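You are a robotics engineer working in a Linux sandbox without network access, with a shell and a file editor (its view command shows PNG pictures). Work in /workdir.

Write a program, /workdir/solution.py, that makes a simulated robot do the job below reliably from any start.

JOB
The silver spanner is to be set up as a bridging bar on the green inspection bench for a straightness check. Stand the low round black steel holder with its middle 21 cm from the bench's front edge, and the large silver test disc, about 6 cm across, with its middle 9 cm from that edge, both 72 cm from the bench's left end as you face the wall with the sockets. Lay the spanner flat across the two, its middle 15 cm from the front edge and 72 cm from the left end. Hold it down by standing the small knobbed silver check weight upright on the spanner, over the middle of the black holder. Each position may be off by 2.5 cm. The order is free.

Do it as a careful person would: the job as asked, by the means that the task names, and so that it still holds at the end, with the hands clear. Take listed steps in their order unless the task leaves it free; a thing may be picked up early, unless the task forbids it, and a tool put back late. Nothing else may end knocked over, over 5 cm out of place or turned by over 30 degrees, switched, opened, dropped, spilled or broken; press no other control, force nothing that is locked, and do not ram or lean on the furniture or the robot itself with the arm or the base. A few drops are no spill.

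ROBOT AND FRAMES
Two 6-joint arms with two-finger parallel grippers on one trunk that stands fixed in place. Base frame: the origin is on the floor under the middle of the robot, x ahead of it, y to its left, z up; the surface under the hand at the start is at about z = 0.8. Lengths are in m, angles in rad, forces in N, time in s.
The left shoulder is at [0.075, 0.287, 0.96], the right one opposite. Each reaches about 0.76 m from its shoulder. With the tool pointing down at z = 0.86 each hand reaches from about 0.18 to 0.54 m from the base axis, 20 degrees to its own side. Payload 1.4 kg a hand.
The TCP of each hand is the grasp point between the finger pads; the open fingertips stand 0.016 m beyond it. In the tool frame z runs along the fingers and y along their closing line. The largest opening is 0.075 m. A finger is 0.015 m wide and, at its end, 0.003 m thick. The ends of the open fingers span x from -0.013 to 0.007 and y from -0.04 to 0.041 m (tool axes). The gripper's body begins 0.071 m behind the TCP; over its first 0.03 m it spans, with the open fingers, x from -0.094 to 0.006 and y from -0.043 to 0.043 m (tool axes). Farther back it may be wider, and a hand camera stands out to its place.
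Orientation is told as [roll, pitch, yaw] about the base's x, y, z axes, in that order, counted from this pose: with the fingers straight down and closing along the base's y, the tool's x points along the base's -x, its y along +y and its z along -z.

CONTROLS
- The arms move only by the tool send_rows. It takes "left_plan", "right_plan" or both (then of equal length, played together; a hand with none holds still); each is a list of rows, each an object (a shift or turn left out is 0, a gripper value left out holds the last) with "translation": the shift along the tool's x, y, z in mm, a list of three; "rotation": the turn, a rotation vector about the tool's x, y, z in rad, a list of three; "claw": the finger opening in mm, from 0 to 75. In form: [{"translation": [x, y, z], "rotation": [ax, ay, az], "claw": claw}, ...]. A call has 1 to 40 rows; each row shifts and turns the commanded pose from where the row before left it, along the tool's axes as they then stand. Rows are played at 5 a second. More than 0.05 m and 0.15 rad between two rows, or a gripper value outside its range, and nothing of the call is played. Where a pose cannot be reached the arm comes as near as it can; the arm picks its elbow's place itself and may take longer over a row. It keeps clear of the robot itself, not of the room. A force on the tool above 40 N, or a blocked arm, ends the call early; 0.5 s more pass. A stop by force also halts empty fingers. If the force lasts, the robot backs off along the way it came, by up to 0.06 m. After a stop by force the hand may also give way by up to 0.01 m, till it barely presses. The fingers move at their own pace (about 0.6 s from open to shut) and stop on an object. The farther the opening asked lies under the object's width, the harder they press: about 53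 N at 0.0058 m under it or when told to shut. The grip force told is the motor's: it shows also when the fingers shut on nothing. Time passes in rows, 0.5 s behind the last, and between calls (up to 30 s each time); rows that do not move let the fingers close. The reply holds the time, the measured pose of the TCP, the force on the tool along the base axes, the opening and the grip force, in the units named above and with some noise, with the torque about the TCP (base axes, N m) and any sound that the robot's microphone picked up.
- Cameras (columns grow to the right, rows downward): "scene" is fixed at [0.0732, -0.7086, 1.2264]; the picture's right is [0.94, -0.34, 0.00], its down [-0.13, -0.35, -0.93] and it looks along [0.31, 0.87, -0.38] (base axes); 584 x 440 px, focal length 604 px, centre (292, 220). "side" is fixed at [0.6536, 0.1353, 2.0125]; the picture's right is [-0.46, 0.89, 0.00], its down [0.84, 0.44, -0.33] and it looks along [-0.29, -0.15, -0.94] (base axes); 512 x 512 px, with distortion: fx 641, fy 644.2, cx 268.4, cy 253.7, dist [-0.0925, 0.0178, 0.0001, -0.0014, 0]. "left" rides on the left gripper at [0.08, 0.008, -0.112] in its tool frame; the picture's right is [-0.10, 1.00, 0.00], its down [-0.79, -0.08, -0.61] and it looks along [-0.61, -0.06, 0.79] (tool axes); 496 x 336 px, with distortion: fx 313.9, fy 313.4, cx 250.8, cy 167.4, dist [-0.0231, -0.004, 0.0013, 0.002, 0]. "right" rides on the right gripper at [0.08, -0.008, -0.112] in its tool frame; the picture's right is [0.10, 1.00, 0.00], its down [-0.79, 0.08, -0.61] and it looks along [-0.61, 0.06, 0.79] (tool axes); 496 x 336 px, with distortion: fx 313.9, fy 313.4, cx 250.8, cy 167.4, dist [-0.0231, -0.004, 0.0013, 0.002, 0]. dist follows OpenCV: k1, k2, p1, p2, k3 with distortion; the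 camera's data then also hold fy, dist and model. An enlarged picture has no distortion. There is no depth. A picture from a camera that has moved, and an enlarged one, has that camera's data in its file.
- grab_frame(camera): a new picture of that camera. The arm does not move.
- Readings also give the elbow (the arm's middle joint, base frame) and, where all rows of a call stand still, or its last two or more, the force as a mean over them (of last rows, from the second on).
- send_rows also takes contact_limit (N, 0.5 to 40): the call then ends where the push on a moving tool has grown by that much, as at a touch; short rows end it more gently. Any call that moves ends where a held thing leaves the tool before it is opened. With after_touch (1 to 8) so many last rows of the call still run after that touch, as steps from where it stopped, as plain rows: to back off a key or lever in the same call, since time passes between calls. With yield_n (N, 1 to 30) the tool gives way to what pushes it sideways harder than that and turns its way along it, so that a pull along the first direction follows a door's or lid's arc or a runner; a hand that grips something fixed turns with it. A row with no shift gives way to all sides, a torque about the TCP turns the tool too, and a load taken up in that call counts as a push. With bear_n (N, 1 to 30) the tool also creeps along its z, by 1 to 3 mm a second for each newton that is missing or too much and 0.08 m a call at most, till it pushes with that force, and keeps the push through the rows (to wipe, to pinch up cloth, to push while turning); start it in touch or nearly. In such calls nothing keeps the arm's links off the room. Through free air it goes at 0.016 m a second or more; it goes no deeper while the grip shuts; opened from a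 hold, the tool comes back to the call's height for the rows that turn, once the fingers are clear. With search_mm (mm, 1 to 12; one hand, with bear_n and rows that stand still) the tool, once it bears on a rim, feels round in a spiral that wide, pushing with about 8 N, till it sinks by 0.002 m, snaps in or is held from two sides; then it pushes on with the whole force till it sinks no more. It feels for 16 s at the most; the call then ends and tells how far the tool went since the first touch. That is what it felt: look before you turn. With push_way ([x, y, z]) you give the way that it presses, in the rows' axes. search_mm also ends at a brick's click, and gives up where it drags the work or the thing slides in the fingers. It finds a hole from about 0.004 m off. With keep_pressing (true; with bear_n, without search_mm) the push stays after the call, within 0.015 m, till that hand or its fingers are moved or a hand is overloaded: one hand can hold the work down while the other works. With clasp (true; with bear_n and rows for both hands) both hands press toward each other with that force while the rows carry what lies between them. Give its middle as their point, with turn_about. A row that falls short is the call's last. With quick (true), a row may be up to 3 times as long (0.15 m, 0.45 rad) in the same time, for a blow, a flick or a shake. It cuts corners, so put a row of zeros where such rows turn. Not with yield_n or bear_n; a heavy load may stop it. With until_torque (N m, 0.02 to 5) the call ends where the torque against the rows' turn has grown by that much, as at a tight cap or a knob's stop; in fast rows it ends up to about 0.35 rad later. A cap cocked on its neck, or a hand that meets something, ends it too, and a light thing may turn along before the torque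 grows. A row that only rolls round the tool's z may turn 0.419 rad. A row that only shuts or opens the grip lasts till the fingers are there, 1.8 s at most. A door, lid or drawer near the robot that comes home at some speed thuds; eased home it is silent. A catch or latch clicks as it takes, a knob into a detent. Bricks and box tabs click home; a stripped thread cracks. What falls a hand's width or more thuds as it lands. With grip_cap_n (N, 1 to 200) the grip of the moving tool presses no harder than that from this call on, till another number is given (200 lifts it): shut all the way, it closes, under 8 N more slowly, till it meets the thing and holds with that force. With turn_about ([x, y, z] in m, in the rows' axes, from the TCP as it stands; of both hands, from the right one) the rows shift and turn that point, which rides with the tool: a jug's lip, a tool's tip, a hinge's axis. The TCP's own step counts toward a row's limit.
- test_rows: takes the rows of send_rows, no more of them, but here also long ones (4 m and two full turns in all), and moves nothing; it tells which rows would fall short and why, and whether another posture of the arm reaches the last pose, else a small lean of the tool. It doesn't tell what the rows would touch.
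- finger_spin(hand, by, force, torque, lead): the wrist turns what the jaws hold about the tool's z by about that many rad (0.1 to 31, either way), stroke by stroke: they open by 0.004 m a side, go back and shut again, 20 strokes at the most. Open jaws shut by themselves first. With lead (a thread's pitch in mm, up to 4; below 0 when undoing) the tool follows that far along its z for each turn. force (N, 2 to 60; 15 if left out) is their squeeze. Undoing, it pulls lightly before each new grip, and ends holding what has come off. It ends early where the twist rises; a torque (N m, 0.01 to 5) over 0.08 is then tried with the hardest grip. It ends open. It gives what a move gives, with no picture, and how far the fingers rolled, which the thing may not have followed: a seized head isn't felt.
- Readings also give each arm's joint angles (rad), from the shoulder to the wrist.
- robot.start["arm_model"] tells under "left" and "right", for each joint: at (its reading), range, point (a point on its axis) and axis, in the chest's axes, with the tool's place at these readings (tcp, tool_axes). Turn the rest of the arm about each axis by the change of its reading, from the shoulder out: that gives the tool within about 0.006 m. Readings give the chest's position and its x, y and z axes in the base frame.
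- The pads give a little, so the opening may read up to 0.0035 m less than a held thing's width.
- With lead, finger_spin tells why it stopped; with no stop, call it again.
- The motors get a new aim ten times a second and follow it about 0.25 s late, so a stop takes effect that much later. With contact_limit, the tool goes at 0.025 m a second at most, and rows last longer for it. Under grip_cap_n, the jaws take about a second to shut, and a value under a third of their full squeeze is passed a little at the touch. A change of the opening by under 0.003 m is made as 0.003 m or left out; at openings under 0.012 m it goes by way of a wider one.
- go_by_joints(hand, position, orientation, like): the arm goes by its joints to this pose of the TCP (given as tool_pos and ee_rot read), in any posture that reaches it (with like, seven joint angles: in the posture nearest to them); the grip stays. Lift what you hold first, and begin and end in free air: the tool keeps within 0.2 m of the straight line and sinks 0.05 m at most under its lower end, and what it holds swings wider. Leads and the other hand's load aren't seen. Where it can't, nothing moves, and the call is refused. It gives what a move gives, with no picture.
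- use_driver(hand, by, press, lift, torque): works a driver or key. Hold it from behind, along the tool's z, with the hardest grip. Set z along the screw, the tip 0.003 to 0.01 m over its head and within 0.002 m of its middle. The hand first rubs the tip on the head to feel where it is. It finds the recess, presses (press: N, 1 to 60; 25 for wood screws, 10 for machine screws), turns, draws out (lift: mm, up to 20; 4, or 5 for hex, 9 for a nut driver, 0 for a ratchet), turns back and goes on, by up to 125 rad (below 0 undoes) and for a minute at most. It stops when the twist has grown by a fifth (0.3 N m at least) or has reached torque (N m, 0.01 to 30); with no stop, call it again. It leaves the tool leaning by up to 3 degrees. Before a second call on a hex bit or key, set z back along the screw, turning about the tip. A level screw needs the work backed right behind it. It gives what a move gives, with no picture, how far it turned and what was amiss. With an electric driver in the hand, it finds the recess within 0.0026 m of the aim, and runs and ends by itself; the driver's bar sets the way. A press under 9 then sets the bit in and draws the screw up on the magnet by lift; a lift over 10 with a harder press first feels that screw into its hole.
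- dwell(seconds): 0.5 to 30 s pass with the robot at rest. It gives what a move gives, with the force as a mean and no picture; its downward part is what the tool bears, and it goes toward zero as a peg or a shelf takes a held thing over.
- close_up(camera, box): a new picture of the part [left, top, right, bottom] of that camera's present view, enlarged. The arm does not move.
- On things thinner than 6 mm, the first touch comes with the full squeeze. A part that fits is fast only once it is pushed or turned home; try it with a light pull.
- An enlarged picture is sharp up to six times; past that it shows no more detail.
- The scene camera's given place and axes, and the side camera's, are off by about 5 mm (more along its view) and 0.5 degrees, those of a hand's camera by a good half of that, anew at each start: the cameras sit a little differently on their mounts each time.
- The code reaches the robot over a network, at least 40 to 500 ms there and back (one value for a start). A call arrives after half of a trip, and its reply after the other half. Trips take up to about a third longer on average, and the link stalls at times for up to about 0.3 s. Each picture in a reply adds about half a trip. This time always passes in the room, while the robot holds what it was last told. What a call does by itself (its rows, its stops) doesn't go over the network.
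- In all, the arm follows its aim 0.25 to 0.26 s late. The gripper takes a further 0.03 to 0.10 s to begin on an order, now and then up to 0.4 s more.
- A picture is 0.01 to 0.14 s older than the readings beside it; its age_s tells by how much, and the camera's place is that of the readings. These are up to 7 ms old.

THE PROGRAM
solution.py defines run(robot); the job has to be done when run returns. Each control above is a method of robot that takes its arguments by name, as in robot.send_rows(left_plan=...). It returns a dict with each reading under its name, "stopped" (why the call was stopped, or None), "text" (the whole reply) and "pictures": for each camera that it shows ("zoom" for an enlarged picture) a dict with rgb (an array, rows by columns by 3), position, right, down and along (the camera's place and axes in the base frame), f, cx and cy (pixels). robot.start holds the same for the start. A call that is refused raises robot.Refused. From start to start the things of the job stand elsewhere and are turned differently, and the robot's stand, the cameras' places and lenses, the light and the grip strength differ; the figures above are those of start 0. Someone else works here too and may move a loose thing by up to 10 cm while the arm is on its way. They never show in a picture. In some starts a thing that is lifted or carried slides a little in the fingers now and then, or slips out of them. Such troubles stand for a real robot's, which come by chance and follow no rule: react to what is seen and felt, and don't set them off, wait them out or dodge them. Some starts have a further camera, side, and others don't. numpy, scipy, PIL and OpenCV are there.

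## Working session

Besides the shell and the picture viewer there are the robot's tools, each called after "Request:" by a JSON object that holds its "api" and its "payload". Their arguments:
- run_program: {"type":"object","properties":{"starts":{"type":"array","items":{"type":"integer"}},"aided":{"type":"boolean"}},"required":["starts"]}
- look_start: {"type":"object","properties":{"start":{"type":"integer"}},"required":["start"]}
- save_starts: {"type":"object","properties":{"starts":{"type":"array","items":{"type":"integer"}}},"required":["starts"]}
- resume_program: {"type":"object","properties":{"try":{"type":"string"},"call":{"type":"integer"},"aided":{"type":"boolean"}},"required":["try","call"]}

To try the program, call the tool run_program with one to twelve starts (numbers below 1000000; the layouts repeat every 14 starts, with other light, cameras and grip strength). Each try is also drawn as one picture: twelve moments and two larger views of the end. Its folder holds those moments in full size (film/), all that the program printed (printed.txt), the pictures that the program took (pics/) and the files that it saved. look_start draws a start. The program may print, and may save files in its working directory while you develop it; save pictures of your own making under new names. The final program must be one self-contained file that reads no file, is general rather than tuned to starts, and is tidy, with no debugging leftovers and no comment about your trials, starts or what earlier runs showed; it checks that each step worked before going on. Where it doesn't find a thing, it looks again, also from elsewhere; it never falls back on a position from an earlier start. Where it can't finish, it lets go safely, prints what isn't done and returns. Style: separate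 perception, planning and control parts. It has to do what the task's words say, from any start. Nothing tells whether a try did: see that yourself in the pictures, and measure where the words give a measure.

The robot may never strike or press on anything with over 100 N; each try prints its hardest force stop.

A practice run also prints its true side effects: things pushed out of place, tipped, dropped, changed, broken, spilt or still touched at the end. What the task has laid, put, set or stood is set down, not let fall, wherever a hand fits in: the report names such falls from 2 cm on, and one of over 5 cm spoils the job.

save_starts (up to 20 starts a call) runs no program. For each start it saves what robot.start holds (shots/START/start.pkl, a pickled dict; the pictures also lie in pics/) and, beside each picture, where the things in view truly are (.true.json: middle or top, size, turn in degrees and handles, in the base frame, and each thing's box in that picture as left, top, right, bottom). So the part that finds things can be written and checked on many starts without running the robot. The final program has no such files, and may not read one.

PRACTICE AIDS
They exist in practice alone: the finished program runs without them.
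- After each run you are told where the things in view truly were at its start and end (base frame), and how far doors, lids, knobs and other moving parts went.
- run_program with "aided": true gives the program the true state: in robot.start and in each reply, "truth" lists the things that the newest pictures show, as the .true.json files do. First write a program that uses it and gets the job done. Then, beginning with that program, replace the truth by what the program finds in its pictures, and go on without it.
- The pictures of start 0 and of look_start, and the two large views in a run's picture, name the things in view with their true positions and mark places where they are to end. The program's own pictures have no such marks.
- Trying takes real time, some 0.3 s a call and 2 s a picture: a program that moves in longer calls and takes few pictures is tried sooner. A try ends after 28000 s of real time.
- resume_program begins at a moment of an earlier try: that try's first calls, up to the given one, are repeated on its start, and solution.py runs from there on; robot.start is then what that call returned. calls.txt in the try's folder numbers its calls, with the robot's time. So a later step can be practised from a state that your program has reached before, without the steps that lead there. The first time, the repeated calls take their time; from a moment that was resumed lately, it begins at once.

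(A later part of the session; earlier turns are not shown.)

```bash
cd /workdir && sed -n 880,1380p solution.py
```

```text
        steps = np.array(list(itertools.product((0, -1, 1, -2, 2), repeat=len(moves)))) @ moves
        while slack > 0.0001:
            edges = look_of(shape, pose).edges(pose.local(self.eye.p))
            axes = Rotation.from_rotvec(slack * steps[:, 3:]).as_matrix() @ pose.R
            places = pose.p + slack * steps[:, :3]
            best = self.edge_support(edges, places, axes, slack)[0].argmax()
            pose, slack = Pose(places[best], axes[best]), slack * 0.55
        return pose

    def rating(self, shape, pose, slack=0.0008, on_bench=True):
        """How well the shape at this pose agrees with the picture (0 to 1), and the share of it in view."""
        look, eye, places, axes = look_of(shape, pose), pose.local(self.eye.p), pose.p[None], pose.R[None]
        (support,), (seen,) = self.edge_support(look.edges(eye), places, axes, slack)
        (face,), (beside,) = self.colour_support(look, eye, places, axes)
        colour = min(1, 0.2 + 1.2 * face) * (min(1, 0.4 + 1.2 * beside) if on_bench else 1)
        return colour * support, seen

    def candidates(self, shape, near, within, posture, count=3):
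        """Poses round a point, on a top at its height, at which this view may show the shape in that posture."""
        steps = np.arange(-within, within, 0.004)
        places = np.stack(np.broadcast_arrays(near[0] + steps[:, None], near[1] + steps, near[2]), -1).reshape(-1, 3)
        places = places[np.linalg.norm(places - self.eye.p, axis=1) < 0.55]
        look, free = look_of(shape, posture), turns_freely(shape, posture)
        spots = look.faces if free else posture.apply(look.faces)[:, 2].max() * UP[None]
        kinds = sample(self.kinds, self.view.project(places[:, None] + spots, self.eye)).mean(1)
        places = places[kinds[:, :2] @ look.tones > 0.35 * np.maximum(kinds[:, 3], 0.3)]
        if not len(places):
            return []
        if free:
            yaws = np.arctan2(self.eye.p[1] - places[:, 1], self.eye.p[0] - places[:, 0])
        else:
            yaws = np.arange(0, 2 * np.pi, 0.0055 / shape.lever)
            places, yaws = np.repeat(places, len(yaws), axis=0), np.tile(yaws, len(places))
        axes = Rotation.from_rotvec(yaws[:, None] * UP).as_matrix()
        places, axes = places + axes @ posture.p, axes @ posture.R
        face, beside = self.colour_support(look, np.array([0.2, 0, 0.25]), places, axes)
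        scores = np.minimum(1, 0.2 + face) * np.minimum(1, 0.3 + beside)
        order = np.argsort(-scores)[:1200 if free else 2400]
        places, axes, scores = places[order], axes[order], scores[order]
        eyes = np.einsum("nji,nj->ni", axes, self.eye.p - places)
        ways = np.round(2 * eyes / np.linalg.norm(eyes, axis=1, keepdims=True)) @ [1, 5, 25]
        for alike in ways == np.unique(ways)[:, None]:
            support, seen = self.edge_support(look.edges(eyes[alike].mean(0)), places[alike], axes[alike], 0.002)
            scores[alike] *= support * seen
        poses = []
        while len(poses) < count and scores.max() > 0.15:
            best = scores.argmax()
            poses.append(Pose(places[best], axes[best]))
            alike = free or axes[:, :, 1] @ axes[best, :, 1] > 0
            scores[alike & (np.linalg.norm(places - places[best], axis=1) < 0.015)] = 0
        return poses


def level_moves(shape, pose):
    """The twists by which a shape can lie elsewhere on a level top."""
    return np.diag([1, 1, 0, 0, 0, 1 / shape.lever])[[0, 1] if turns_freely(shape, pose) else [0, 1, 5]]


# ----------------------------------------------------------------------------
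# Perception: keeping track of the things
# ----------------------------------------------------------------------------

class Scene:
    """Where the bench and the things are believed to be. A thing in `missing` was not at its last pose."""

    def __init__(self, bench_map, corner, views):
        self.map, self.corner = bench_map, corner
        self.relief = Relief(corner)
        self.poses, self.missing = {}, set(SHAPES)
        for view in views:
            self.relief.carve(view)
        self.find_missing(views)
        self.relief.update()

    def others(self, shape):
        return [(other, pose) for other, pose in self.poses.items() if other is not shape and other not in self.missing]

    def neighbours(self, shape, within):
        """The things that near this one, the nearest first."""
        gaps = {other: gap_between(shape, self.poses[shape], other, its) for other, its in self.others(shape)}
        return sorted((other for other in gaps if gaps[other] < within), key=gaps.get)

    def on_top(self, shape, pose):
        """The things that would lie on this one at that pose."""
        return [other for other, its in self.others(shape) if shape in SUPPORTS[other] and not toppled(other, its)
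                and its.p[2] > pose.p[2] + 0.003 and gap_between(shape, pose, other, its) < 0]

    def put(self, shape, pose):
        self.poses[shape] = pose
        self.missing.discard(shape)
        self.relief.exempt(pose.apply(shape.discs[:, :3]), shape.discs[:, 3])

    def top_under(self, spots, shapes):
        """The height of the bench, or of one of these things, under each spot."""
        tops = np.full(len(spots), BENCH_Z)
        for shape, pose in self.poses.items():
            if shape in shapes:
                local = pose.local(spots)
                faces = shape.top_at(local)
                tops = np.fmax(tops, pose.apply(np.column_stack([local[:, :2], faces]))[:, 2])
        return tops

    def resting(self, shape, pose):
        """The pose in which the thing, at that place, rests on the bench or on other things."""
        if shape is not SPANNER:
            middle = pose.apply([[0, 0, 0.3 * shape.height]])
            top = self.top_under(middle, SUPPORTS[shape])[0]
            posture = on_its_side(shape) if toppled(shape, pose) else UPRIGHT
            return turned_pose([*middle[0, :2], top], pose.yaw) @ posture
        xs = np.linspace(shape.RING_X, shape.HEAD_X, 30)
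        tops = self.top_under(pose.p + xs[:, None] * heading(pose.yaw), SUPPORTS[shape])
        behind, ahead = xs[xs < 0, None], xs[xs > 0]
        slopes = (tops[xs > 0] - tops[xs < 0, None]) / (ahead - behind)
        middles = tops[xs > 0] - slopes * ahead
        pitch = -np.arctan(slopes.flat[middles.argmax()])
        return turned_pose([*pose.p[:2], middles.max()], pose.yaw, pitch)

    def _evidence(self, shape, view, held):
        """The view's evidence, without what things on top of the shape or before it hide.

        The rims of the other things look like the weight's, so they are kept from counting for it.
        """
        bodies, claimed = [] if held is None else [view.tool.apply(held.corners)], []
        own, eye = self.poses.get(shape), view.eye
        for other, pose in self.others(shape):
            if held and other is held.shape:
                continue
            if shape is WEIGHT:
                points, tangents = other.edges(pose.local(eye.p))
                claimed.append(view.edge_picture(pose.apply(points), tangents @ pose.R.T))
            rise = pose.p[2] - own.p[2] if own else -1
            if rise > 0.003 or (rise > -0.003 and level_distance(pose.p, eye.p) < level_distance(own.p, eye.p)):
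                bodies.append(pose.apply(other.corners))
        return Evidence(view, view.outline_mask(bodies, eye), claimed)

    def _fitted(self, shape, evidence, pose):
        for slack in (0.002, 0.001):
            pose = evidence.fit(shape, self.resting(shape, pose), level_moves(shape, pose), slack)
        return pose

    def _guesses(self, shape, evidence, near, within):
        """Poses round a point at which the view may show the thing.

        At first sight it stands on the bench; later it may also be on the holder or the disc, or toppled.
        """
        areas, known = [([*near[:2], BENCH_Z], within, 3)], shape in self.poses
        for other, pose in self.others(shape):
            if known and other.round and other in SUPPORTS[shape] and level_distance(pose.p, near) < within + 0.05:
                rise, radius, count = (0.02, other.radius, 1) if shape is WEIGHT else (0.012, 0.1, 2)
                areas.append((pose.p + rise * UP, radius, count))
        postures = (UPRIGHT, on_its_side(shape)) if known and shape is WEIGHT else (UPRIGHT,)
        return [guess for (middle, radius, count), posture in itertools.product(areas, postures)
                for guess in evidence.candidates(shape, middle, radius, posture, count)]

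    def _plausibility(self, shape, pose):
        """0 off the bench or inside another thing, and less than 1 for a known thing that turns up in the clutter."""
        on_bench = self.corner.local(pose.p)
        overlaps = any(gap_between(shape, pose, other, its) < -0.004 and abs(pose.p[2] - its.p[2]) < 0.003
                       for other, its in self.others(shape))
        if overlaps or not on_bench[0] > 0 > on_bench[1]:
            return 0.0
        spots = pose.apply(shape.discs[:, :3]) * [1, 1, 0] + BENCH_Z * UP
        return 0.7 if shape in self.poses and (self.relief.distance(spots) < shape.discs[:, 3] - 0.005).any() else 1.0

    def _rating(self, shape, evidence, pose, slack=0.0008):
        rating, seen = evidence.rating(shape, pose, slack, on_bench=pose.p[2] < BENCH_Z + 0.003)
        return rating * self._plausibility(shape, pose), seen

    def _least_seen(self, shape, pose):
        """The share of a thing that a view must show for it to be recognised at a new place."""
        return 0.3 if self.on_top(shape, pose) else 0.6

    def find(self, shape, views, near):
        """Take the thing to be where these views agree best, if they agree well enough."""
        evidences = [self._evidence(shape, view, None) for view in views]
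        best, best_rating = None, 0.75 * shape.sure
        for evidence in evidences:
            last = [self.poses[shape]] if shape in self.poses else []
            area = (evidence.eye.p, 0.5) if near is None else (near, 0.15)
            for guess in last + self._guesses(shape, evidence, *area):
                pose = self._fitted(shape, evidence, guess)
                if self._rating(shape, evidence, pose)[0] < 0.7 * shape.sure:
                    continue
                ratings, seen = np.array([self._rating(shape, each, pose, 0.0012) for each in evidences]).T
                distances = np.array([np.linalg.norm(pose.p - each.eye.p) for each in evidences])
                weights = (seen > self._least_seen(shape, pose)) * (seen * np.minimum(1, 0.3 / distances)) ** 2
                rating = weights @ ratings / (weights.sum() + 0.3)
                if rating > best_rating:
                    best, best_rating = pose, rating
        if best is not None:
            self.put(shape, best)
        return best is not None

    def find_missing(self, views, near=None):
        """Find missing things as long as one leads to another; the weight last, as parts of the others look like it."""
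        if any(self.find(shape, views, near) for shape in SHAPES
               if shape in self.missing and (shape is not WEIGHT or len(self.missing) == 1)):
            self.find_missing(views, near)

    def follow(self, shape, view, focus, held):
        """Check a thing against a new view; a thing in focus is measured anew. Tells whether it was seen."""
        believed = self.poses[shape]
        if np.linalg.norm(believed.p - view.eye.p) > (0.42 if focus else 0.33):
            return False
        evidence = self._evidence(shape, view, held)
        rating_before, seen = self._rating(shape, evidence, believed)
        if seen < (0.25 if focus else 0.7):
            return False
        pose = self._fitted(shape, evidence, believed)
        rating = self._rating(shape, evidence, pose)[0]
        shifted = level_distance(pose.p, believed.p) > 0.005 and rating > rating_before + 0.25
        if rating < max(0.7 * shape.sure, rating_before - 0.05) or not (focus or shifted):
            pose = believed
        rating = max(rating, rating_before)
        trust = rating + 0.12 if rating > 0.7 * shape.sure else rating_before
        options = [(trust, pose)] if rating > 0.45 * shape.sure else []
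        for guess in self._guesses(shape, evidence, believed.p, 0.13) if focus else ():
            pose = self._fitted(shape, evidence, guess)
            rating, seen = self._rating(shape, evidence, pose)
            if seen > self._least_seen(shape, pose) and rating > shape.sure:
                doubt = 0.1 * (toppled(shape, pose) != toppled(shape, believed)) + 0.2 * (seen < 0.6)
                options.append((rating - doubt, pose))
        if options:
            self.put(shape, max(options, key=lambda option: option[0])[1])
        else:
            self.missing.add(shape)
        return bool(options)

    def observe(self, view, focus=(), held=None):
        """Take in a new view, perhaps of a hand that holds something; tells which things were seen."""
        self.map.place(view, held and view.outline_mask([held.corners], view.camera.mount))
        if held is None:
            self.relief.carve(view)
        return [shape for shape in SHAPES if shape not in self.missing and not (held and shape is held.shape)
                and self.follow(shape, view, shape in focus, held)]


def gap_between(shape, pose, other, other_pose):
    """The level distance between two things' outlines."""
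    distances = level_distance(pose.apply(shape.discs[:, :3])[:, None], other_pose.apply(other.discs[:, :3]))
    return (distances - shape.discs[:, 3:] - other.discs[:, 3]).min()


class Held:
    """A thing in the fingers. Its pose on the tool follows where pictures show that a round thing has slid."""

    def __init__(self, shape, on_tool):
        self.shape, self.on_tool, self.shown = shape, on_tool, None

    @property
    def corners(self):
        return self.on_tool.apply(self.shape.corners)

    def update(self, view):
        if not self.shape.round:
            return
        evidence, tool, before = Evidence(view), view.tool, self.shown or self.on_tool
        moves = np.zeros((3, 6))
        moves[0, :3], moves[1, :3], moves[2, 3:] = tool.R[:, 0], tool.R[:, 2], tool.R[:, 1] / 0.03
        now = tool.inverse() @ evidence.fit(self.shape, tool @ before, moves, 0.002)
        old, new = (evidence.rating(self.shape, tool @ each, on_bench=False)[0] for each in (before, now))
        if self.shown is None:
            self.shown = now
        elif new > max(self.shape.sure, 2.5 * old):
            self.on_tool, self.shown = now @ before.inverse() @ self.on_tool, now


# ----------------------------------------------------------------------------
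# Planning: what goes where, and in which order
# ----------------------------------------------------------------------------

FROM_LEFT_END = 0.72
FROM_FRONT_EDGE = {HOLDER: 0.21, DISC: 0.09, SPANNER: 0.15, WEIGHT: 0.21}
# The weight stands on the flat root of the spanner's open head, this far from the spanner's middle.
# That is a little more than asked, so the holder and the other two share the difference.
SEAT = 0.066


def asked_place(scene, shape):
    return scene.corner.apply([FROM_FRONT_EDGE[shape], -FROM_LEFT_END, 0])


def goal_of(scene, shape):
    """Where the thing is to be set, given where the things under it are."""
    if shape in (HOLDER, DISC):
        share = (SEAT - FROM_FRONT_EDGE[HOLDER] + FROM_FRONT_EDGE[SPANNER]) / 2
        return Pose(asked_place(scene, shape) + scene.corner.R[:, 0] * (share if shape is HOLDER else -share))
    holder = scene.poses[HOLDER].p
    if shape is SPANNER:
        span = holder - scene.poses[DISC].p
        yaw = np.arctan2(span[1], span[0])
        return scene.resting(SPANNER, turned_pose(holder - SEAT * heading(yaw), yaw))
    spanner = scene.poses[SPANNER]
    along = np.clip(spanner.local(holder)[0], SEAT - 0.002, SEAT + 0.002)
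    return scene.resting(WEIGHT, Pose(spanner.apply([along, 0, 0])))


def in_place(scene, shape):
    """Whether the thing is as the job asks, with room to spare."""
    if shape in scene.missing or not all(in_place(scene, other) for other in SUPPORTS[shape]):
        return False
    pose = scene.poses[shape]
    miss = level_distance(pose.p, asked_place(scene, shape))
    if shape is SPANNER:
        return (miss < 0.017 and level_distance(pose.apply([SEAT, 0, 0]), scene.poses[HOLDER].p) < 0.009
                and level_distance(pose.apply([shape.RING_X, 0, 0]), scene.poses[DISC].p) < DISC.radius - 0.005)
    if shape is WEIGHT:
        return (miss < 0.017 and not toppled(shape, pose) and level_distance(pose.p, scene.poses[HOLDER].p) < 0.013
                and level_distance(pose.p, scene.poses[SPANNER].apply([SEAT, 0, 0])) < 0.008)
    bridged = SPANNER in scene.poses and scene.poses[SPANNER].p[2] > BENCH_Z + 0.01
    return miss < (0.017 if bridged else 0.01)


def uppermost(scene, shape):
    """The thing itself, or else what lies on top of it."""
    above = scene.on_top(shape, scene.poses[shape])
    return uppermost(scene, above[-1]) if above else shape


def next_move(scene):
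    """The thing to move next, and whether it goes to its goal rather than aside; None if all is in place."""
    if toppled(WEIGHT, scene.poses[WEIGHT]):
        return WEIGHT, False
    for shape in SHAPES:
        if in_place(scene, shape):
            continue
        goal = goal_of(scene, shape)
        in_the_way = [other for other, its in scene.others(shape)
                      if not in_place(scene, other) and gap_between(shape, goal, other, its) < 0.02]
        first = uppermost(scene, (in_the_way or [shape])[-1])
        return first, first is shape
    return None


def free_poses(scene, shape, yaw, near):
    """Poses on the bare bench, away from the things and from their goals, the nearest first."""
    taken = scene.others(shape) + [(other, Pose(asked_place(scene, other), scene.corner.R))
                                   for other in SHAPES if other is not shape]
    poses = []
    for x, y in itertools.product(np.arange(0.08, 0.31, 0.03), np.arange(-0.27, 0.28, 0.03)):
        pose = turned_pose(scene.corner.apply([x, y - FROM_LEFT_END, 0]), yaw)
        spots = pose.apply(shape.discs[:, :3])
        if (min(gap_between(shape, pose, other, its) for other, its in taken) > 0.045
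                and (scene.relief.distance(spots) - shape.discs[:, 3]).min() > 0.03
                and scene.corner.local(spots)[:, 0].min() > 0.05):
            poses.append(pose)
    return sorted(poses, key=lambda pose: level_distance(pose.p, near))


# ----------------------------------------------------------------------------
# Planning: grasps and paths
# ----------------------------------------------------------------------------

@dataclass
class Grip:
    """How a thing is handled: the opening on it and round it, the fingertips' height over its foot,
    the best lean of the tool, and how near its place it must come down."""
    width: float
    opening: float
    tip_height: float
    best_lean: float
    accuracy: float


GRIPS = {HOLDER: Grip(0.048, 0.075, 0.003, 0.45, 0.006), DISC: Grip(0.062, 0.075, 0.0025, 0.45, 0.006),
         SPANNER: Grip(0.0125, 0.045, -0.002, 0.15, 0.004), WEIGHT: Grip(0.023, 0.055, 0.006, 0.3, 0.0035)}
LEANS, RAISING_LEANS = np.radians(np.arange(0, 51, 5)), np.radians([-35, -30, -25, -20])
RAISING_X = 0.45
CARRY_HEIGHT, VIEW_HEIGHT = 0.025, 0.12
TRUNK_FRONT, TRUNK_TOP = 0.15, 0.92


def hold_of(shape, yaw, lean):
    """The tool's pose when it holds a thing that rests on the origin."""
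    axes = tool_axes(yaw, lean)
    place = -axes @ [0.006 * lean / (np.pi / 4), 0, 0.016]
    place[2] = GRIPS[shape].tip_height - min((axes @ [x, 0, 0.016])[2] for x in (-0.006, 0.006))
    return Pose(place, axes)


def backed_off(tool, distance):
    """The tool drawn back that far, half way between straight up and along its fingers."""
    way = UP - tool.R[:, 2]
    return tool.shifted(distance * way / np.linalg.norm(way))


def gripper_skin(opening):
    """Points on the fingers, the gripper's body, the wrist and the camera, in the tool frame."""
    points = []
    for side, depth in itertools.product((-1, 1), np.arange(0, 0.088, 0.0125)):
        for x in np.linspace(0.006, -0.006 - depth, 2 + int(depth / 0.025)):
            points.append([x, side * (opening / 2 + 0.003 + 0.22 * depth), 0.016 - depth])
    points += itertools.product((-0.094, -0.04, 0.015), np.linspace(-0.07, 0.07, 7), (-0.075, -0.1))
    points += itertools.product((0.067, 0.095), (-0.022, 0.022), (-0.097, -0.127))
    points += [[-0.03 + 0.035 * np.cos(a), 0.035 * np.sin(a), z] for a in np.arange(6) * 1.047 for z in (-0.14, -0.2)]
    return np.array(points)


def clearances(scene, points, taken=None):
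    """Each point's distance from the clutter, from the robot's trunk and from the things but the taken one."""
    distances = np.minimum(scene.relief.distance(points), np.hypot(np.maximum(points[..., 0] - TRUNK_FRONT, 0),
                                                                   np.maximum(points[..., 2] - TRUNK_TOP, 0)))
    for shape, pose in scene.others(taken):
        local = pose.local(points)
        beside = (level_distance(local[..., None, :], shape.discs[:, :3]) - shape.discs[:, 3]).min(-1)
        beyond = np.maximum(local[..., 2] - shape.height, -local[..., 2])
        distances = np.minimum(distances, np.hypot(np.maximum(beside, 0), np.maximum(beyond, 0)))
    return distances


def crowding(scene, shape, tool, opening):
    """A cost for how near the open gripper comes to anything else while it reaches for the thing."""
    skin = gripper_skin(opening)
    points = np.array([backed_off(tool, distance).apply(skin) for distance in (0, 0.02, 0.05)])
    room, wanted = clearances(scene, points, shape), np.where(skin[:, 2] > -0.02, 0.012, 0.022)
    return np.sum((np.maximum(wanted - room, 0) / 0.005) ** 2 + 50 * (room < 0.002))


def strain(arm, tool):
    """A cost for how little reserve the arm has at this grasp and above it; infinite if it does not reach."""
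    joints = arm.solve(tool, arm.facing(tool.p), margin=0.015)
    for pose in (backed_off(tool, 0.06), tool.shifted(CARRY_HEIGHT * UP)):
        if joints is None or arm.solve(pose, joints, margin=0.015) is None:
            return np.inf
    beyond = tool.shifted(0.04 * UP + 0.008 * heading(arm.azimuth(tool.p)))
    return 10.0 * sum(arm.solve(pose, joints, margin) is None
                      for pose in (tool, beyond) for margin in (0.04, 0.07))


@dataclass(eq=False)
class Plan:
    """A hand takes the thing at start and sets it down at end; hold is the tool's pose in the thing's frame."""
    shape: object
    hand: str
    hold: Pose
    opening: float
    start: Pose
    end: Pose
    to_goal: bool = False


def best_stance(scene, arm, shape, pose, hold, opening):
    """(cost, pose) for the best way to stand at the thing. One that turns freely counts as turned to suit.

    Where the tool would lean too far, the thing stands on the rim of its foot, from where it rights itself.
    """
    azimuth, stances = arm.azimuth(pose.p), [pose]
    if turns_freely(shape, pose):
        lean = np.arccos(-hold.R[2, 2])
        pitch = lean - np.pi / 4 if lean > LEANS[-1] + 0.01 else 0.0
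        stances = [turned_pose(pose.p + shape.radius * np.sin(pitch) * UP, azimuth + turn, pitch)
                   for turn in np.radians([0, 15, -15, 30, -30, 45, -45, 60, -60, 90, -90])]
    options, best = [], (np.inf, None)
    for stance in stances:
        tool = stance @ hold
        options.append((crowding(scene, shape, tool, opening) + 2 * wrapped(tool.yaw - 0.6 * azimuth) ** 2, stance))
    for cost, stance in sorted(options, key=lambda option: option[0]):
        if cost < best[0]:
            best = min(best, (cost + strain(arm, stance @ hold), stance), key=lambda option: option[0])
    return best


class Planner:
    """Plans the next move at no more than a given cost. Grasps like those of failed plans count as worse."""

    def __init__(self, scene, arms, failed, limit):
        self.scene, self.arms, self.failed, self.limit = scene, arms, failed, limit

    def grasps(self, shape, start, end):
        """(cost, hand, hold, opening) of the grasps that come into question, the cheapest first."""
        grip, options = GRIPS[shape], []
        raising = toppled(shape, start) and not toppled(shape, end)
        leans, best_lean = (RAISING_LEANS, RAISING_LEANS[0]) if raising else (LEANS, grip.best_lean)
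        posture = on_its_side(shape) if toppled(shape, start) else UPRIGHT
        yaws = (0,) if turns_freely(shape, end) else (0, np.pi)
        openings = {grip.opening, min(grip.opening, grip.width + 0.016)}
        for hand, yaw, lean, opening in itertools.product(HANDS, yaws, leans, openings):
            hold = posture.inverse() @ hold_of(shape, yaw, lean)
            failures = sum(plan.shape is shape and plan.hand == hand and np.allclose(plan.hold.R, hold.R, atol=0.1)
                           for plan in self.failed)
            cost = (4 * (lean - best_lean) ** 2 + 3 * level_distance(start.p, self.arms[hand].points[0])
                    + 4 * (opening < grip.opening) + failures * (failures - 1))
            options.append((cost, hand, hold, opening))
        return sorted(options, key=lambda option: option[0])

    def transfer(self, shape, start, end):
        """The best way to move the thing in one grasp, or None."""
        best, least = None, self.limit
        for cost, hand, hold, opening in self.grasps(shape, start, end):
            stances = []
            for pose in (start, end):
                if cost < least:
                    extra, stance = best_stance(self.scene, self.arms[hand], shape, pose, hold, opening)
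                    cost += extra
                    stances.append(stance)
            if cost < least:
                best, least = Plan(shape, hand, hold, opening, *stances), cost
        return best

    def first(self, shape, start, ends):
        return next(filter(None, (self.transfer(shape, start, end) for end in ends)), None)
```

```bash
cd /workdir && sed -n 1380,1906p solution.py
```

```text
        return next(filter(None, (self.transfer(shape, start, end) for end in ends)), None)

    def aside(self, shape, yaw, near):
        start = self.scene.poses[shape]
        ends = [end for end in free_poses(self.scene, shape, yaw, near) if level_distance(end.p, start.p) > 0.02]
        return self.first(shape, start, ends[:10])

    def raising(self, shape):
        """A plan that stands a toppled thing on its foot, or else lays it so that this can be done next."""
        start = self.scene.poses[shape]
        spots = free_poses(self.scene, shape, 0, [RAISING_X, start.p[1], BENCH_Z])[:5]
        laid = (turned_pose(spot.p, arm.azimuth(spot.p) + turn) @ on_its_side(shape)
                for spot in spots for arm in self.arms.values() for turn in (-1.85, 1.85))
        raisable = (pose for pose in laid if self.first(shape, pose, spots))
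        return self.first(shape, start, itertools.chain(spots, raisable))

    def move(self, shape, to_goal):
        """A plan that brings the thing to its goal, or else part of the way, or aside; or None."""
        start = self.scene.poses[shape]
        if toppled(shape, start):
            return self.raising(shape)
        if not to_goal:
            return self.aside(shape, start.yaw, start.p)
        goal = goal_of(self.scene, shape)
        plan = self.transfer(shape, start, goal)
        if plan:
            return replace(plan, to_goal=True)
        return self.aside(shape, start.yaw + wrapped(goal.yaw - start.yaw) / 2, (start.p + goal.p) / 2)

    def making_room(self, shape):
        """A plan that takes a close neighbour of the thing away, or None."""
        neighbours = (uppermost(self.scene, other) for other in self.scene.neighbours(shape, 0.04))
        return next(filter(None, (self.move(other, False) for other in neighbours if other is not shape)), None)


def plan_next(scene, arms, move, failed):
    """A roomy plan for that move, or else a tight one, or else one that makes room for it; or None."""
    scene.relief.update()
    roomy, tight = (Planner(scene, arms, failed, limit) for limit in (30, 150))
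    return roomy.move(*move) or tight.move(*move) or tight.making_room(move[0])


def landing(scene, plan):
    """Where to set the carried thing down after a last look; None if its place is no longer fit for it."""
    shape, end, supports = plan.shape, plan.end, ()
    if plan.to_goal:
        supports = SUPPORTS[shape]
        goal = goal_of(scene, shape)
        end = Pose(goal.p, end.R) if shape.round else goal
    taken = any(gap_between(shape, end, other, its) < 0.005
                for other, its in scene.others(shape) if other not in supports)
    return None if taken or not all(in_place(scene, other) for other in supports) else end


def between(start, end, step):
    """Poses on the straight way from start to end, the last of them end."""
    twist = start.twist_to(end)
    count = int(np.ceil(max(np.linalg.norm(twist[:3]), 0.2 * np.linalg.norm(twist[3:]), 1e-6) / step))
    return [start.toward(end, share) for share in np.arange(1, count + 1) / count]


def bowed_route(start, end, bow):
    """Poses about 0.01 apart from start to end, on a way whose middle lies by bow beside the straight one."""
    turn, tip = wrapped(end.yaw - start.yaw), end.pitch - start.pitch
    length = max(np.linalg.norm(end.p - start.p) + 2 * np.linalg.norm(bow), 0.2 * np.hypot(turn, tip))
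    return [turned_pose(start.p + share * (end.p - start.p) + np.sin(np.pi * share) * bow,
                        start.yaw + share * turn, start.pitch + share * tip)
            for share in np.linspace(0, 1, 2 + int(length / 0.01))]


def carry_route(scene, arm, plan, start, end):
    """The carried thing's poses from above start to above end: over the bench, and round things rather than over."""
    shape, best, least = plan.shape, None, np.inf
    shifts = np.arange(-3, 4) * 0.04
    for bow in sorted(map(np.array, itertools.product(shifts, shifts, [0])), key=np.linalg.norm):
        route = bowed_route(start, end, bow)
        places = np.array([pose.p for pose in route])
        spots = np.array([pose.apply(shape.discs[:, :3]) for pose in route])
        spots[..., 2] = BENCH_Z
        tops = np.full(len(route), BENCH_Z)
        for other, its in scene.others(shape):
            gaps = (level_distance(spots[:, :, None], its.apply(other.discs[:, :3]))
                    - shape.discs[:, 3:] - other.discs[:, 3]).min((1, 2))
            tops = np.where(gaps < 0.015, np.maximum(tops, its.p[2] + other.height), tops)
        room = np.minimum(scene.relief.distance(spots), scene.corner.local(spots)[..., 0]) - shape.discs[:, 3]
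        along = np.r_[0, np.cumsum(level_distance(places[1:], places[:-1]))]
        cost = along[-1] + np.sum(tops - BENCH_Z) + 2 * np.sum(np.maximum(0.025 - room.min(1), 0))
        if cost < least:
            cost += sum(min(1.0, 0.005 * strain(arm, route[len(route) * k // 6] @ plan.hold)) for k in range(1, 6))
        if cost < least:
            rise = 0.01 if shape.round else 0.016
            heights = np.max(tops + rise - np.abs(along[:, None] - along), axis=1).clip(BENCH_Z + CARRY_HEIGHT)
            best, least = [Pose([*pose.p[:2], z + pose.p[2] - pose.apply(shape.corners)[:, 2].min()], pose.R)
                           for pose, z in zip(route, heights)], cost
    return best


def joint_steps(arm, start, end, step):
    """Joint angles from start to end, so many that the tool moves by about step from one to the next."""
    poses = [arm.read_pose(start + share * (end - start)) for share in np.linspace(0, 1, 7)]
    twists = np.array([a.twist_to(b) for a, b in zip(poses, poses[1:])])
    longest = max(np.linalg.norm(twists[:, :3], axis=1).max(), 0.3 * np.linalg.norm(twists[:, 3:], axis=1).max())
    count = max(1, int(np.ceil(6 * longest / step)))
    return [start + share * (end - start) for share in np.arange(1, count + 1) / count]


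def travel_route(scene, arm, joints, target, opening):
    """Joint angles by which the empty hand gets to the target pose clear of everything, or None."""
    def raised(pose, seed):
        for height, back in ((0.1, 0.04), (0.06, 0.03), (0.03, 0.03), (0.0, 0.04)):
            rise = np.clip(BENCH_Z + 0.17 - pose.p[2], 0, height)
            found = arm.solve(pose.shifted(rise * UP - back * heading(arm.azimuth(pose.p))), seed)
            if found is not None:
                return found
        return seed

    end = arm.solve(target, arm.facing(target.p), margin=0.01)
    if end is None:
        return None
    if scene is None:
        return [end]
    leave, arrive = raised(arm.true_pose(joints), joints), raised(target, end)
    middle = np.r_[(leave[0] + arrive[0]) / 2, arm.home[1:5], (leave[5] + arrive[5]) / 2]
    skin = gripper_skin(opening)
    best, most = None, -np.inf
    for route in ([end], [arrive, end], [leave, end], [leave, arrive, end], [leave, middle, arrive, end]):
        steps = [joints] + [each for a, b in zip([joints] + route, route) for each in joint_steps(arm, a, b, 0.015)]
        points = np.array([arm.true_pose(each).apply(skin) for each in steps])
        room = np.minimum(clearances(scene, points), points[..., 2] - BENCH_Z).min(1)
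        if room.min() > min(0.03, 0.85 * room[0], 0.85 * room[-1]):
            return route
        if room[1:-1].min(initial=1) > most:
            best, most = route, room[1:-1].min(initial=1)
    return best


def stations(*rows):
    return [Pose(row[:3], tool_axes(*np.radians(row[3:]))) for row in rows]


# Tool poses (x, y, z, yaw and lean in degrees) whose pictures overlap and cover all that the arms reach.
SURVEY = {
    "left": stations((0.28, 0.12, 0.98, 0, -5), (0.40, 0.10, 0.95, -20, 12), (0.43, 0.20, 1.02, 0, 22),
                     (0.33, 0.20, 0.92, -10, 20), (0.27, 0.28, 0.98, 0, -5), (0.38, 0.26, 0.96, 35, 0),
                     (0.42, 0.40, 1.00, 20, 10), (0.28, 0.44, 0.98, 15, -5), (0.30, 0.54, 0.98, 30, 0)),
    "right": stations((0.27, -0.45, 0.98, 0, -5), (0.42, -0.36, 1.00, 0, 10), (0.34, -0.25, 0.92, -10, 22),
                      (0.27, -0.26, 0.98, 15, -5), (0.40, -0.20, 0.96, 40, 0), (0.43, -0.18, 1.02, 0, 20),
                      (0.42, -0.03, 1.02, 25, 24), (0.33, 0.00, 0.96, 25, 5), (0.28, -0.10, 0.98, 0, -5))}
PARKED = dict(zip(HANDS, stations((0.27, 0.5, 0.98, 0, 0), (0.27, -0.45, 0.98, 0, -5))))


def survey_rounds():
    """Lists of (hand, tool pose); each round looks from slightly other places."""
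    for twist in ([0, 0, 0, 0, 0, 0], [0, 0.03, 0.02, 0, 0, 0.25], [-0.02, -0.02, 0.03, 0, 0, -0.15]):
        yield [(hand, pose.twisted(np.array(twist))) for hand in HANDS for pose in SURVEY[hand]]


def vantage_points(arms, spot, first_hand=None):
    """(hand, tool pose) for looking at a spot and all round it, the given or else the nearer hand first."""
    for hand in sorted(HANDS, key=lambda name: (name != first_hand, level_distance(spot, arms[name].points[0]))):
        arm = arms[hand]
        for ahead, aside in ((0, 0), (-0.03, 0.06), (0.07, 0), (-0.08, 0), (0, -0.09), (0, 0.12)):
            aim = spot + [ahead, aside, 0]
            yaw = max(0.6 * arm.azimuth(aim), -0.3)
            for lean in (0.0, 0.15, 0.3, 0.45, 0.55):
                x, y, _ = aim - VIEW_HEIGHT * np.tan(0.6 + lean) * heading(yaw)
                tool = Pose([max(x, 0.24), y, BENCH_Z + VIEW_HEIGHT], tool_axes(yaw, lean))
                if x < 0.52 and arm.solve(tool, arm.facing(tool.p), margin=0.06) is not None:
                    yield hand, tool
                    break


# ----------------------------------------------------------------------------
# Control: one arm
# ----------------------------------------------------------------------------

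class Trouble(Exception):
    """A step did not work out; the text says what happened."""


class Hand:
    """Moves one arm. Its soft joints trail their command, so the command leads by the friction's lag and a bias."""

    LAG = np.array([0.003, 0.011, 0.005, 0.004, 0.004, 0.004])

    def __init__(self, robot, name):
        self.robot, self.name = robot, name
        self.arm = ArmModel(robot.start, name)
        self.camera = HandCamera(robot.start, name)
        self._note(robot.start)
        self.told = reported_pose(robot.start, name)
        self.bias, self.ways, self.turned_at = np.zeros(6), np.zeros(6), self.joints

    def _note(self, reply):
        self.reply = reply
        joints = reported_joints(reply, self.name)
        tool, _, jacobian = self.arm.chain(joints)
        miss = tool.twist_to(reported_pose(reply, self.name))
        self.joints = joints + np.linalg.solve(jacobian.T @ jacobian + 1e-4 * np.eye(6), jacobian.T @ miss)

    @property
    def tool(self):
        return self.arm.true_pose(self.joints)

    @property
    def opening(self):
        return self.reply[self.name + "_width"]

    def _send(self, poses, opening=None):
        """Play commanded poses as rows."""
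        rows, told = [], self.told
        for pose in poses:
            twist = told.twist_to(pose)
            count = int(max(np.linalg.norm(twist[:3]) / 0.048, np.linalg.norm(twist[3:]) / 0.145)) + 1
            for part in [told.toward(pose, share) for share in np.arange(1, count + 1) / count]:
                step, told = told.inverse() @ part, part
                row = {"translation": (1000 * step.p).tolist(), "rotation": rotation_vector(step.R).tolist()}
                rows.append((row if opening is None else dict(row, claw=1000 * opening), part))
        for first in range(0, len(rows), 40):
            batch = rows[first:first + 40]
            try:
                self._note(self.robot.send_rows(**{self.name + "_plan": [row for row, _ in batch]}))
            except self.robot.Refused as refusal:
                raise Trouble(f"the {self.name} arm refused a move: {refusal}") from refusal
            self.told = batch[-1][1]
            if self.reply["stopped"] or "out of reach" in self.reply["text"]:
                self.told, self.ways = reported_pose(self.reply, self.name), np.zeros(6)
                raise Trouble(f"the {self.name} arm did not finish a move: {self.reply['stopped'] or 'out of reach'}")

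    def _drive(self, path, touching=False, opening=None):
        """Go through these joint angles, one to a row, and stop gently. In free air the miss corrects the bias."""
        poses, last_step = [], path[-1] - ([self.joints] + path)[-2]
        if np.abs(last_step).max() > 0.04:
            path = path[:-1] + [path[-1] - rest * last_step for rest in (0.4, 0.12, 0)]
        for joints in path:
            moving = np.abs(joints - self.turned_at) > 0.0025
            self.ways = np.where(moving, np.sign(joints - self.turned_at), self.ways)
            self.turned_at = np.where(moving, joints, self.turned_at)
            command = np.clip(joints + self.bias + self.LAG * self.ways, *(self.arm.limits + [[0.003], [-0.003]]))
            poses.append(self.arm.read_pose(command))
        self._send(poses, opening)
        if not touching:
            self.bias = np.clip(command - self.joints - self.LAG * self.ways, -0.08, 0.08)
            self.turned_at = self.joints

    def travel(self, route, opening):
        """Go by the joints through the route's joint angles."""
        legs = zip([self.joints] + route, route)
        self._drive([each for a, b in legs for each in joint_steps(self.arm, a, b, 0.04)], opening=opening)

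    def follow(self, poses, touching=False):
        """Go through these tool poses, one to a row."""
        path = [self.joints]
        for pose in poses:
            path.append(self.arm.solve(pose, path[-1], margin=0.005, slack=0.004))
            if path[-1] is None:
                raise Trouble(f"the {self.name} arm does not reach")
        self._drive(path[1:], touching)

    def move(self, pose, step, touching=False):
        self.follow(between(self.tool, pose, step), touching)

    def settle(self, pose, step, tolerance=0.002, tries=4):
        """Go to the pose, and correct the command until the tool rests there."""
        for _ in range(tries):
            self.move(pose, step)
            miss = self.tool.twist_to(pose)
            if np.linalg.norm(miss[:3]) < tolerance and np.linalg.norm(miss[3:]) < 10 * tolerance:
                return

    def lower(self, pose, deepest):
        """Sink to the pose, and on in short steps, until something bears the tool; tells whether it does."""
        self.move(pose.shifted(-0.002 * UP), 0.003, touching=True)
        for depth in np.arange(0.005, deepest, 0.0025):
            self.follow([pose.shifted(-depth * UP)], touching=True)
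            if self.tool.p[2] > pose.p[2] - depth + 0.0045:
                return True
        return False

    def grip(self, opening):
        self._send([self.told], opening)

    def view(self):
        """A picture taken once the arm has come to rest."""
        self._note(self.robot.dwell(seconds=0.6))
        picture = self.robot.grab_frame(camera=self.name)["pictures"][self.name]
        return View(picture, self.name, self.camera, self.arm, self.reply)


# ----------------------------------------------------------------------------
# Control: moving one thing
# ----------------------------------------------------------------------------

class Errand:
    """A hand that hovers over a thing takes it and sets it down as planned, and checks each step."""

    def __init__(self, scene, hand, plan):
        self.scene, self.hand, self.plan = scene, hand, plan
        self.shape, self.grip = plan.shape, GRIPS[plan.shape]
        self.held = None

    def run(self):
        try:
            self.reach()
            self.take()
            self.carry(self.plan.start, self.plan.end)
            end = landing(self.scene, self.plan)
            if end is None or not self.set_down(end):
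                self.carry(self.plan.end, self.plan.start)
                self.set_down(self.plan.start)
                raise Trouble(f"the place for the {self.shape.name} is not as expected")
            self.note_place()
        finally:
            self.let_go()

    def lying(self):
        """The thing's pose as last seen; one that turns freely counts as turned as in the plan."""
        pose = self.scene.poses[self.shape]
        return Pose(pose.p, self.plan.start.R) if turns_freely(self.shape, pose) else pose

    def tool_for(self, pose):
        return pose @ self.held.on_tool.inverse()

    def carried(self):
        return self.hand.tool @ self.held.on_tool

    def reach(self):
        """Bring the open fingers round the thing, measuring it again on the way."""
        for distance in (0.025, 0.006):
            seen = self.shape in self.scene.observe(self.hand.view(), [self.shape])
            change = self.plan.start.twist_to(self.lying())
            if not seen or np.linalg.norm(change[:3]) > 0.012 or np.linalg.norm(change[3:]) > 0.25:
                raise Trouble(f"the {self.shape.name} is not where it was seen")
            self.hand.settle(backed_off(self.lying() @ self.plan.hold, distance), 0.008)
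        grasp = self.lying() @ self.plan.hold
        if self.lying().p[2] + self.grip.tip_height < BENCH_Z:
            self.hand.lower(grasp, 0.012)
        else:
            self.hand.settle(grasp, 0.002, tolerance=0.003, tries=2)
        if np.linalg.norm(self.hand.tool.p - grasp.p) > 0.008:
            raise Trouble(f"the fingers did not get round the {self.shape.name}")

    def take(self):
        self.hand.grip(0)
        self.held = Held(self.shape, Pose(self.hand.tool.local(self.lying().p) * [1, 0, 1], self.plan.hold.R.T))
        self.check_hold()

    def check_opening(self):
        if abs(self.hand.opening - self.grip.width) > 0.004:
            raise Trouble(f"the {self.shape.name} is not properly in the fingers")

    def check_hold(self):
        """The opening must be the thing's width; a new view, which is returned, tells how it sits in the fingers."""
        self.check_opening()
        view = self.hand.view()
        self.held.update(view)
        return view

    def carry(self, start, end):
        """Lift the thing, bring it over end in short legs, feeling the grip after each, and look at that place."""
        route = carry_route(self.scene, self.hand.arm, self.plan, start, end)
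        self.hand.settle(self.tool_for(route[0]), 0.008, tolerance=0.004)
        self.check_hold()
        for leg in np.array_split(route[1:], (len(route) + 2) // 4):
            self.hand.follow([self.tool_for(pose) for pose in leg[::-2][::-1]])
            self.check_opening()
        self.scene.observe(self.check_hold(), held=self.held)

    def set_down(self, end):
        """Lower the thing until it is borne, again if it lands off its place; tells whether it is at its height."""
        for _ in range(3):
            self.hand.settle(self.tool_for(end.shifted(0.008 * UP)), 0.005)
            self.check_hold()
            borne = self.hand.lower(self.tool_for(end), 0.018) and self.carried().p[2] < end.p[2] + 0.01
            if borne and level_distance(self.carried().p, end.p) < self.grip.accuracy:
                break
        return borne

    def note_place(self):
        self.scene.put(self.shape, self.scene.resting(self.shape, self.carried()))
        self.held = None

    def let_go(self):
        """Open the hand and draw it back. What it still holds after trouble is lowered first."""
        if self.held:
            with contextlib.suppress(Trouble):
                if self.hand.opening > 0.003:
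                    self.hand.lower(self.hand.tool, 0.08)
            self.note_place()
        self.hand.grip(self.plan.opening)
        self.hand.move(backed_off(self.hand.tool, np.clip(BENCH_Z + 0.09 - self.hand.tool.p[2], 0, 0.06)), 0.012)


# ----------------------------------------------------------------------------
# Control: the job
# ----------------------------------------------------------------------------

class Job:
    MOST_ERRANDS = 30

    def __init__(self, robot):
        self.hands = {name: Hand(robot, name) for name in HANDS}
        self.arms = {name: hand.arm for name, hand in self.hands.items()}
        self.scene, self.failed = None, []

    def travel(self, hand, pose, opening):
        route = travel_route(self.scene, hand.arm, hand.joints, pose, max(opening, hand.opening))
        if route is None:
            raise Trouble(f"the {hand.name} arm does not reach")
        hand.travel(route, opening)

    def park(self, hand):
        if np.linalg.norm(hand.tool.p - PARKED[hand.name].p) > 0.08:
            self.travel(hand, PARKED[hand.name], FULL_OPENING)

    def go(self, name, pose, opening=FULL_OPENING):
        """Bring an empty hand to a pose in free air, with the other one out of its way."""
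        for other in HANDS:
            if other != name:
                self.park(self.hands[other])
        self.travel(self.hands[name], pose, opening)

    def views_from(self, places):
        """A view from each (hand, pose) that can be got to."""
        for name, pose in places:
            try:
                self.go(name, pose)
            except Trouble as trouble:
                print(trouble)
            else:
                yield self.hands[name].view()

    def survey(self):
        """Calibrate the hands, map the bench and find what stands on it."""
        views = []
        for places in survey_rounds():
            newest = list(self.views_from(places))
            for name, hand in self.hands.items():
                calibrate_camera(hand.camera, [view for view in newest if view.hand == name])
            views += newest
            bench_map = BenchMap(views)
            corner = find_bench_corner(views)
            if corner is not None:
                self.scene = Scene(bench_map, corner, views)
                return
        raise Trouble("the bench's front edge and left end were not found")

    def inspect(self, shapes, first_hand):
        """Measure these things from above, from up to three places; what none of them shows is missing."""
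        unseen, spot = set(shapes), np.mean([self.scene.poses[shape].p for shape in shapes], axis=0)
        for view in itertools.islice(self.views_from(vantage_points(self.arms, spot, first_hand)), 3):
            self.scene.missing -= unseen
            unseen -= set(self.scene.observe(view, unseen))
            if not unseen:
                return
        self.scene.missing |= unseen

    def search_near(self, shape):
        """Look for a missing thing from several places round its last one, and measure its neighbours anew."""
        last, views = self.scene.poses[shape], []
        for view in self.views_from(vantage_points(self.arms, last.p)):
            views.append(view)
            self.scene.observe(view, self.scene.neighbours(shape, 0.05))
            if len(views) >= 3:
                self.scene.find_missing(views[-4:], last.p)
            if shape not in self.scene.missing:
                return

    def search(self):
        """Look for the missing things near their last places, then all over the bench."""
        for shape in SHAPES:
            if shape in self.scene.missing and shape in self.scene.poses:
                self.search_near(shape)
        for places in survey_rounds():
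            if not self.scene.missing:
                return
            views = list(self.views_from(places))
            for view in views:
                self.scene.observe(view)
            self.scene.find_missing(views)
        if self.scene.missing:
            raise Trouble("not found: " + ", ".join(shape.name for shape in SHAPES if shape in self.scene.missing))

    def move(self, plan):
        """Carry out the plan and look at the outcome; tells whether it went without trouble."""
        shape = plan.shape
        try:
            self.go(plan.hand, backed_off(plan.start @ plan.hold, 0.06), plan.opening)
            Errand(self.scene, self.hands[plan.hand], plan).run()
        except Trouble as trouble:
            print(f"{trouble}; looking again")
            self.failed.append(plan)
        on_bridge = level_distance(self.scene.poses[shape].p, asked_place(self.scene, shape)) < 0.05
        under = [other for other in SUPPORTS[shape] if on_bridge and other not in self.scene.missing]
        self.inspect([shape] + under, plan.hand)
        return plan not in self.failed

    def work(self):
        """Move one thing after another. A thing that gives trouble time after time is searched for afresh."""
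        self.survey()
        setbacks = 0
        for _ in range(self.MOST_ERRANDS):
            self.search()
            move = next_move(self.scene)
            if move is None:
                return
            plan = plan_next(self.scene, self.arms, move, self.failed)
            if plan is None and setbacks >= 3:
                raise Trouble(f"no grasp was found for the {move[0].name}")
            setbacks = 0 if plan and self.move(plan) else setbacks + 1
            if plan is None or setbacks >= 3:
                self.scene.missing.add(move[0])

    def run(self):
        try:
            self.work()
        except Trouble as trouble:
            print(trouble)
        for hand in self.hands.values():
            with contextlib.suppress(Trouble):
                self.park(hand)
        undone = [shape.name for shape in SHAPES if self.scene is None or not in_place(self.scene, shape)]
        print("Not in place: " + ", ".join(undone) if undone else "The bridging bar is set up.")


def run(robot):
    Job(robot).run()
```

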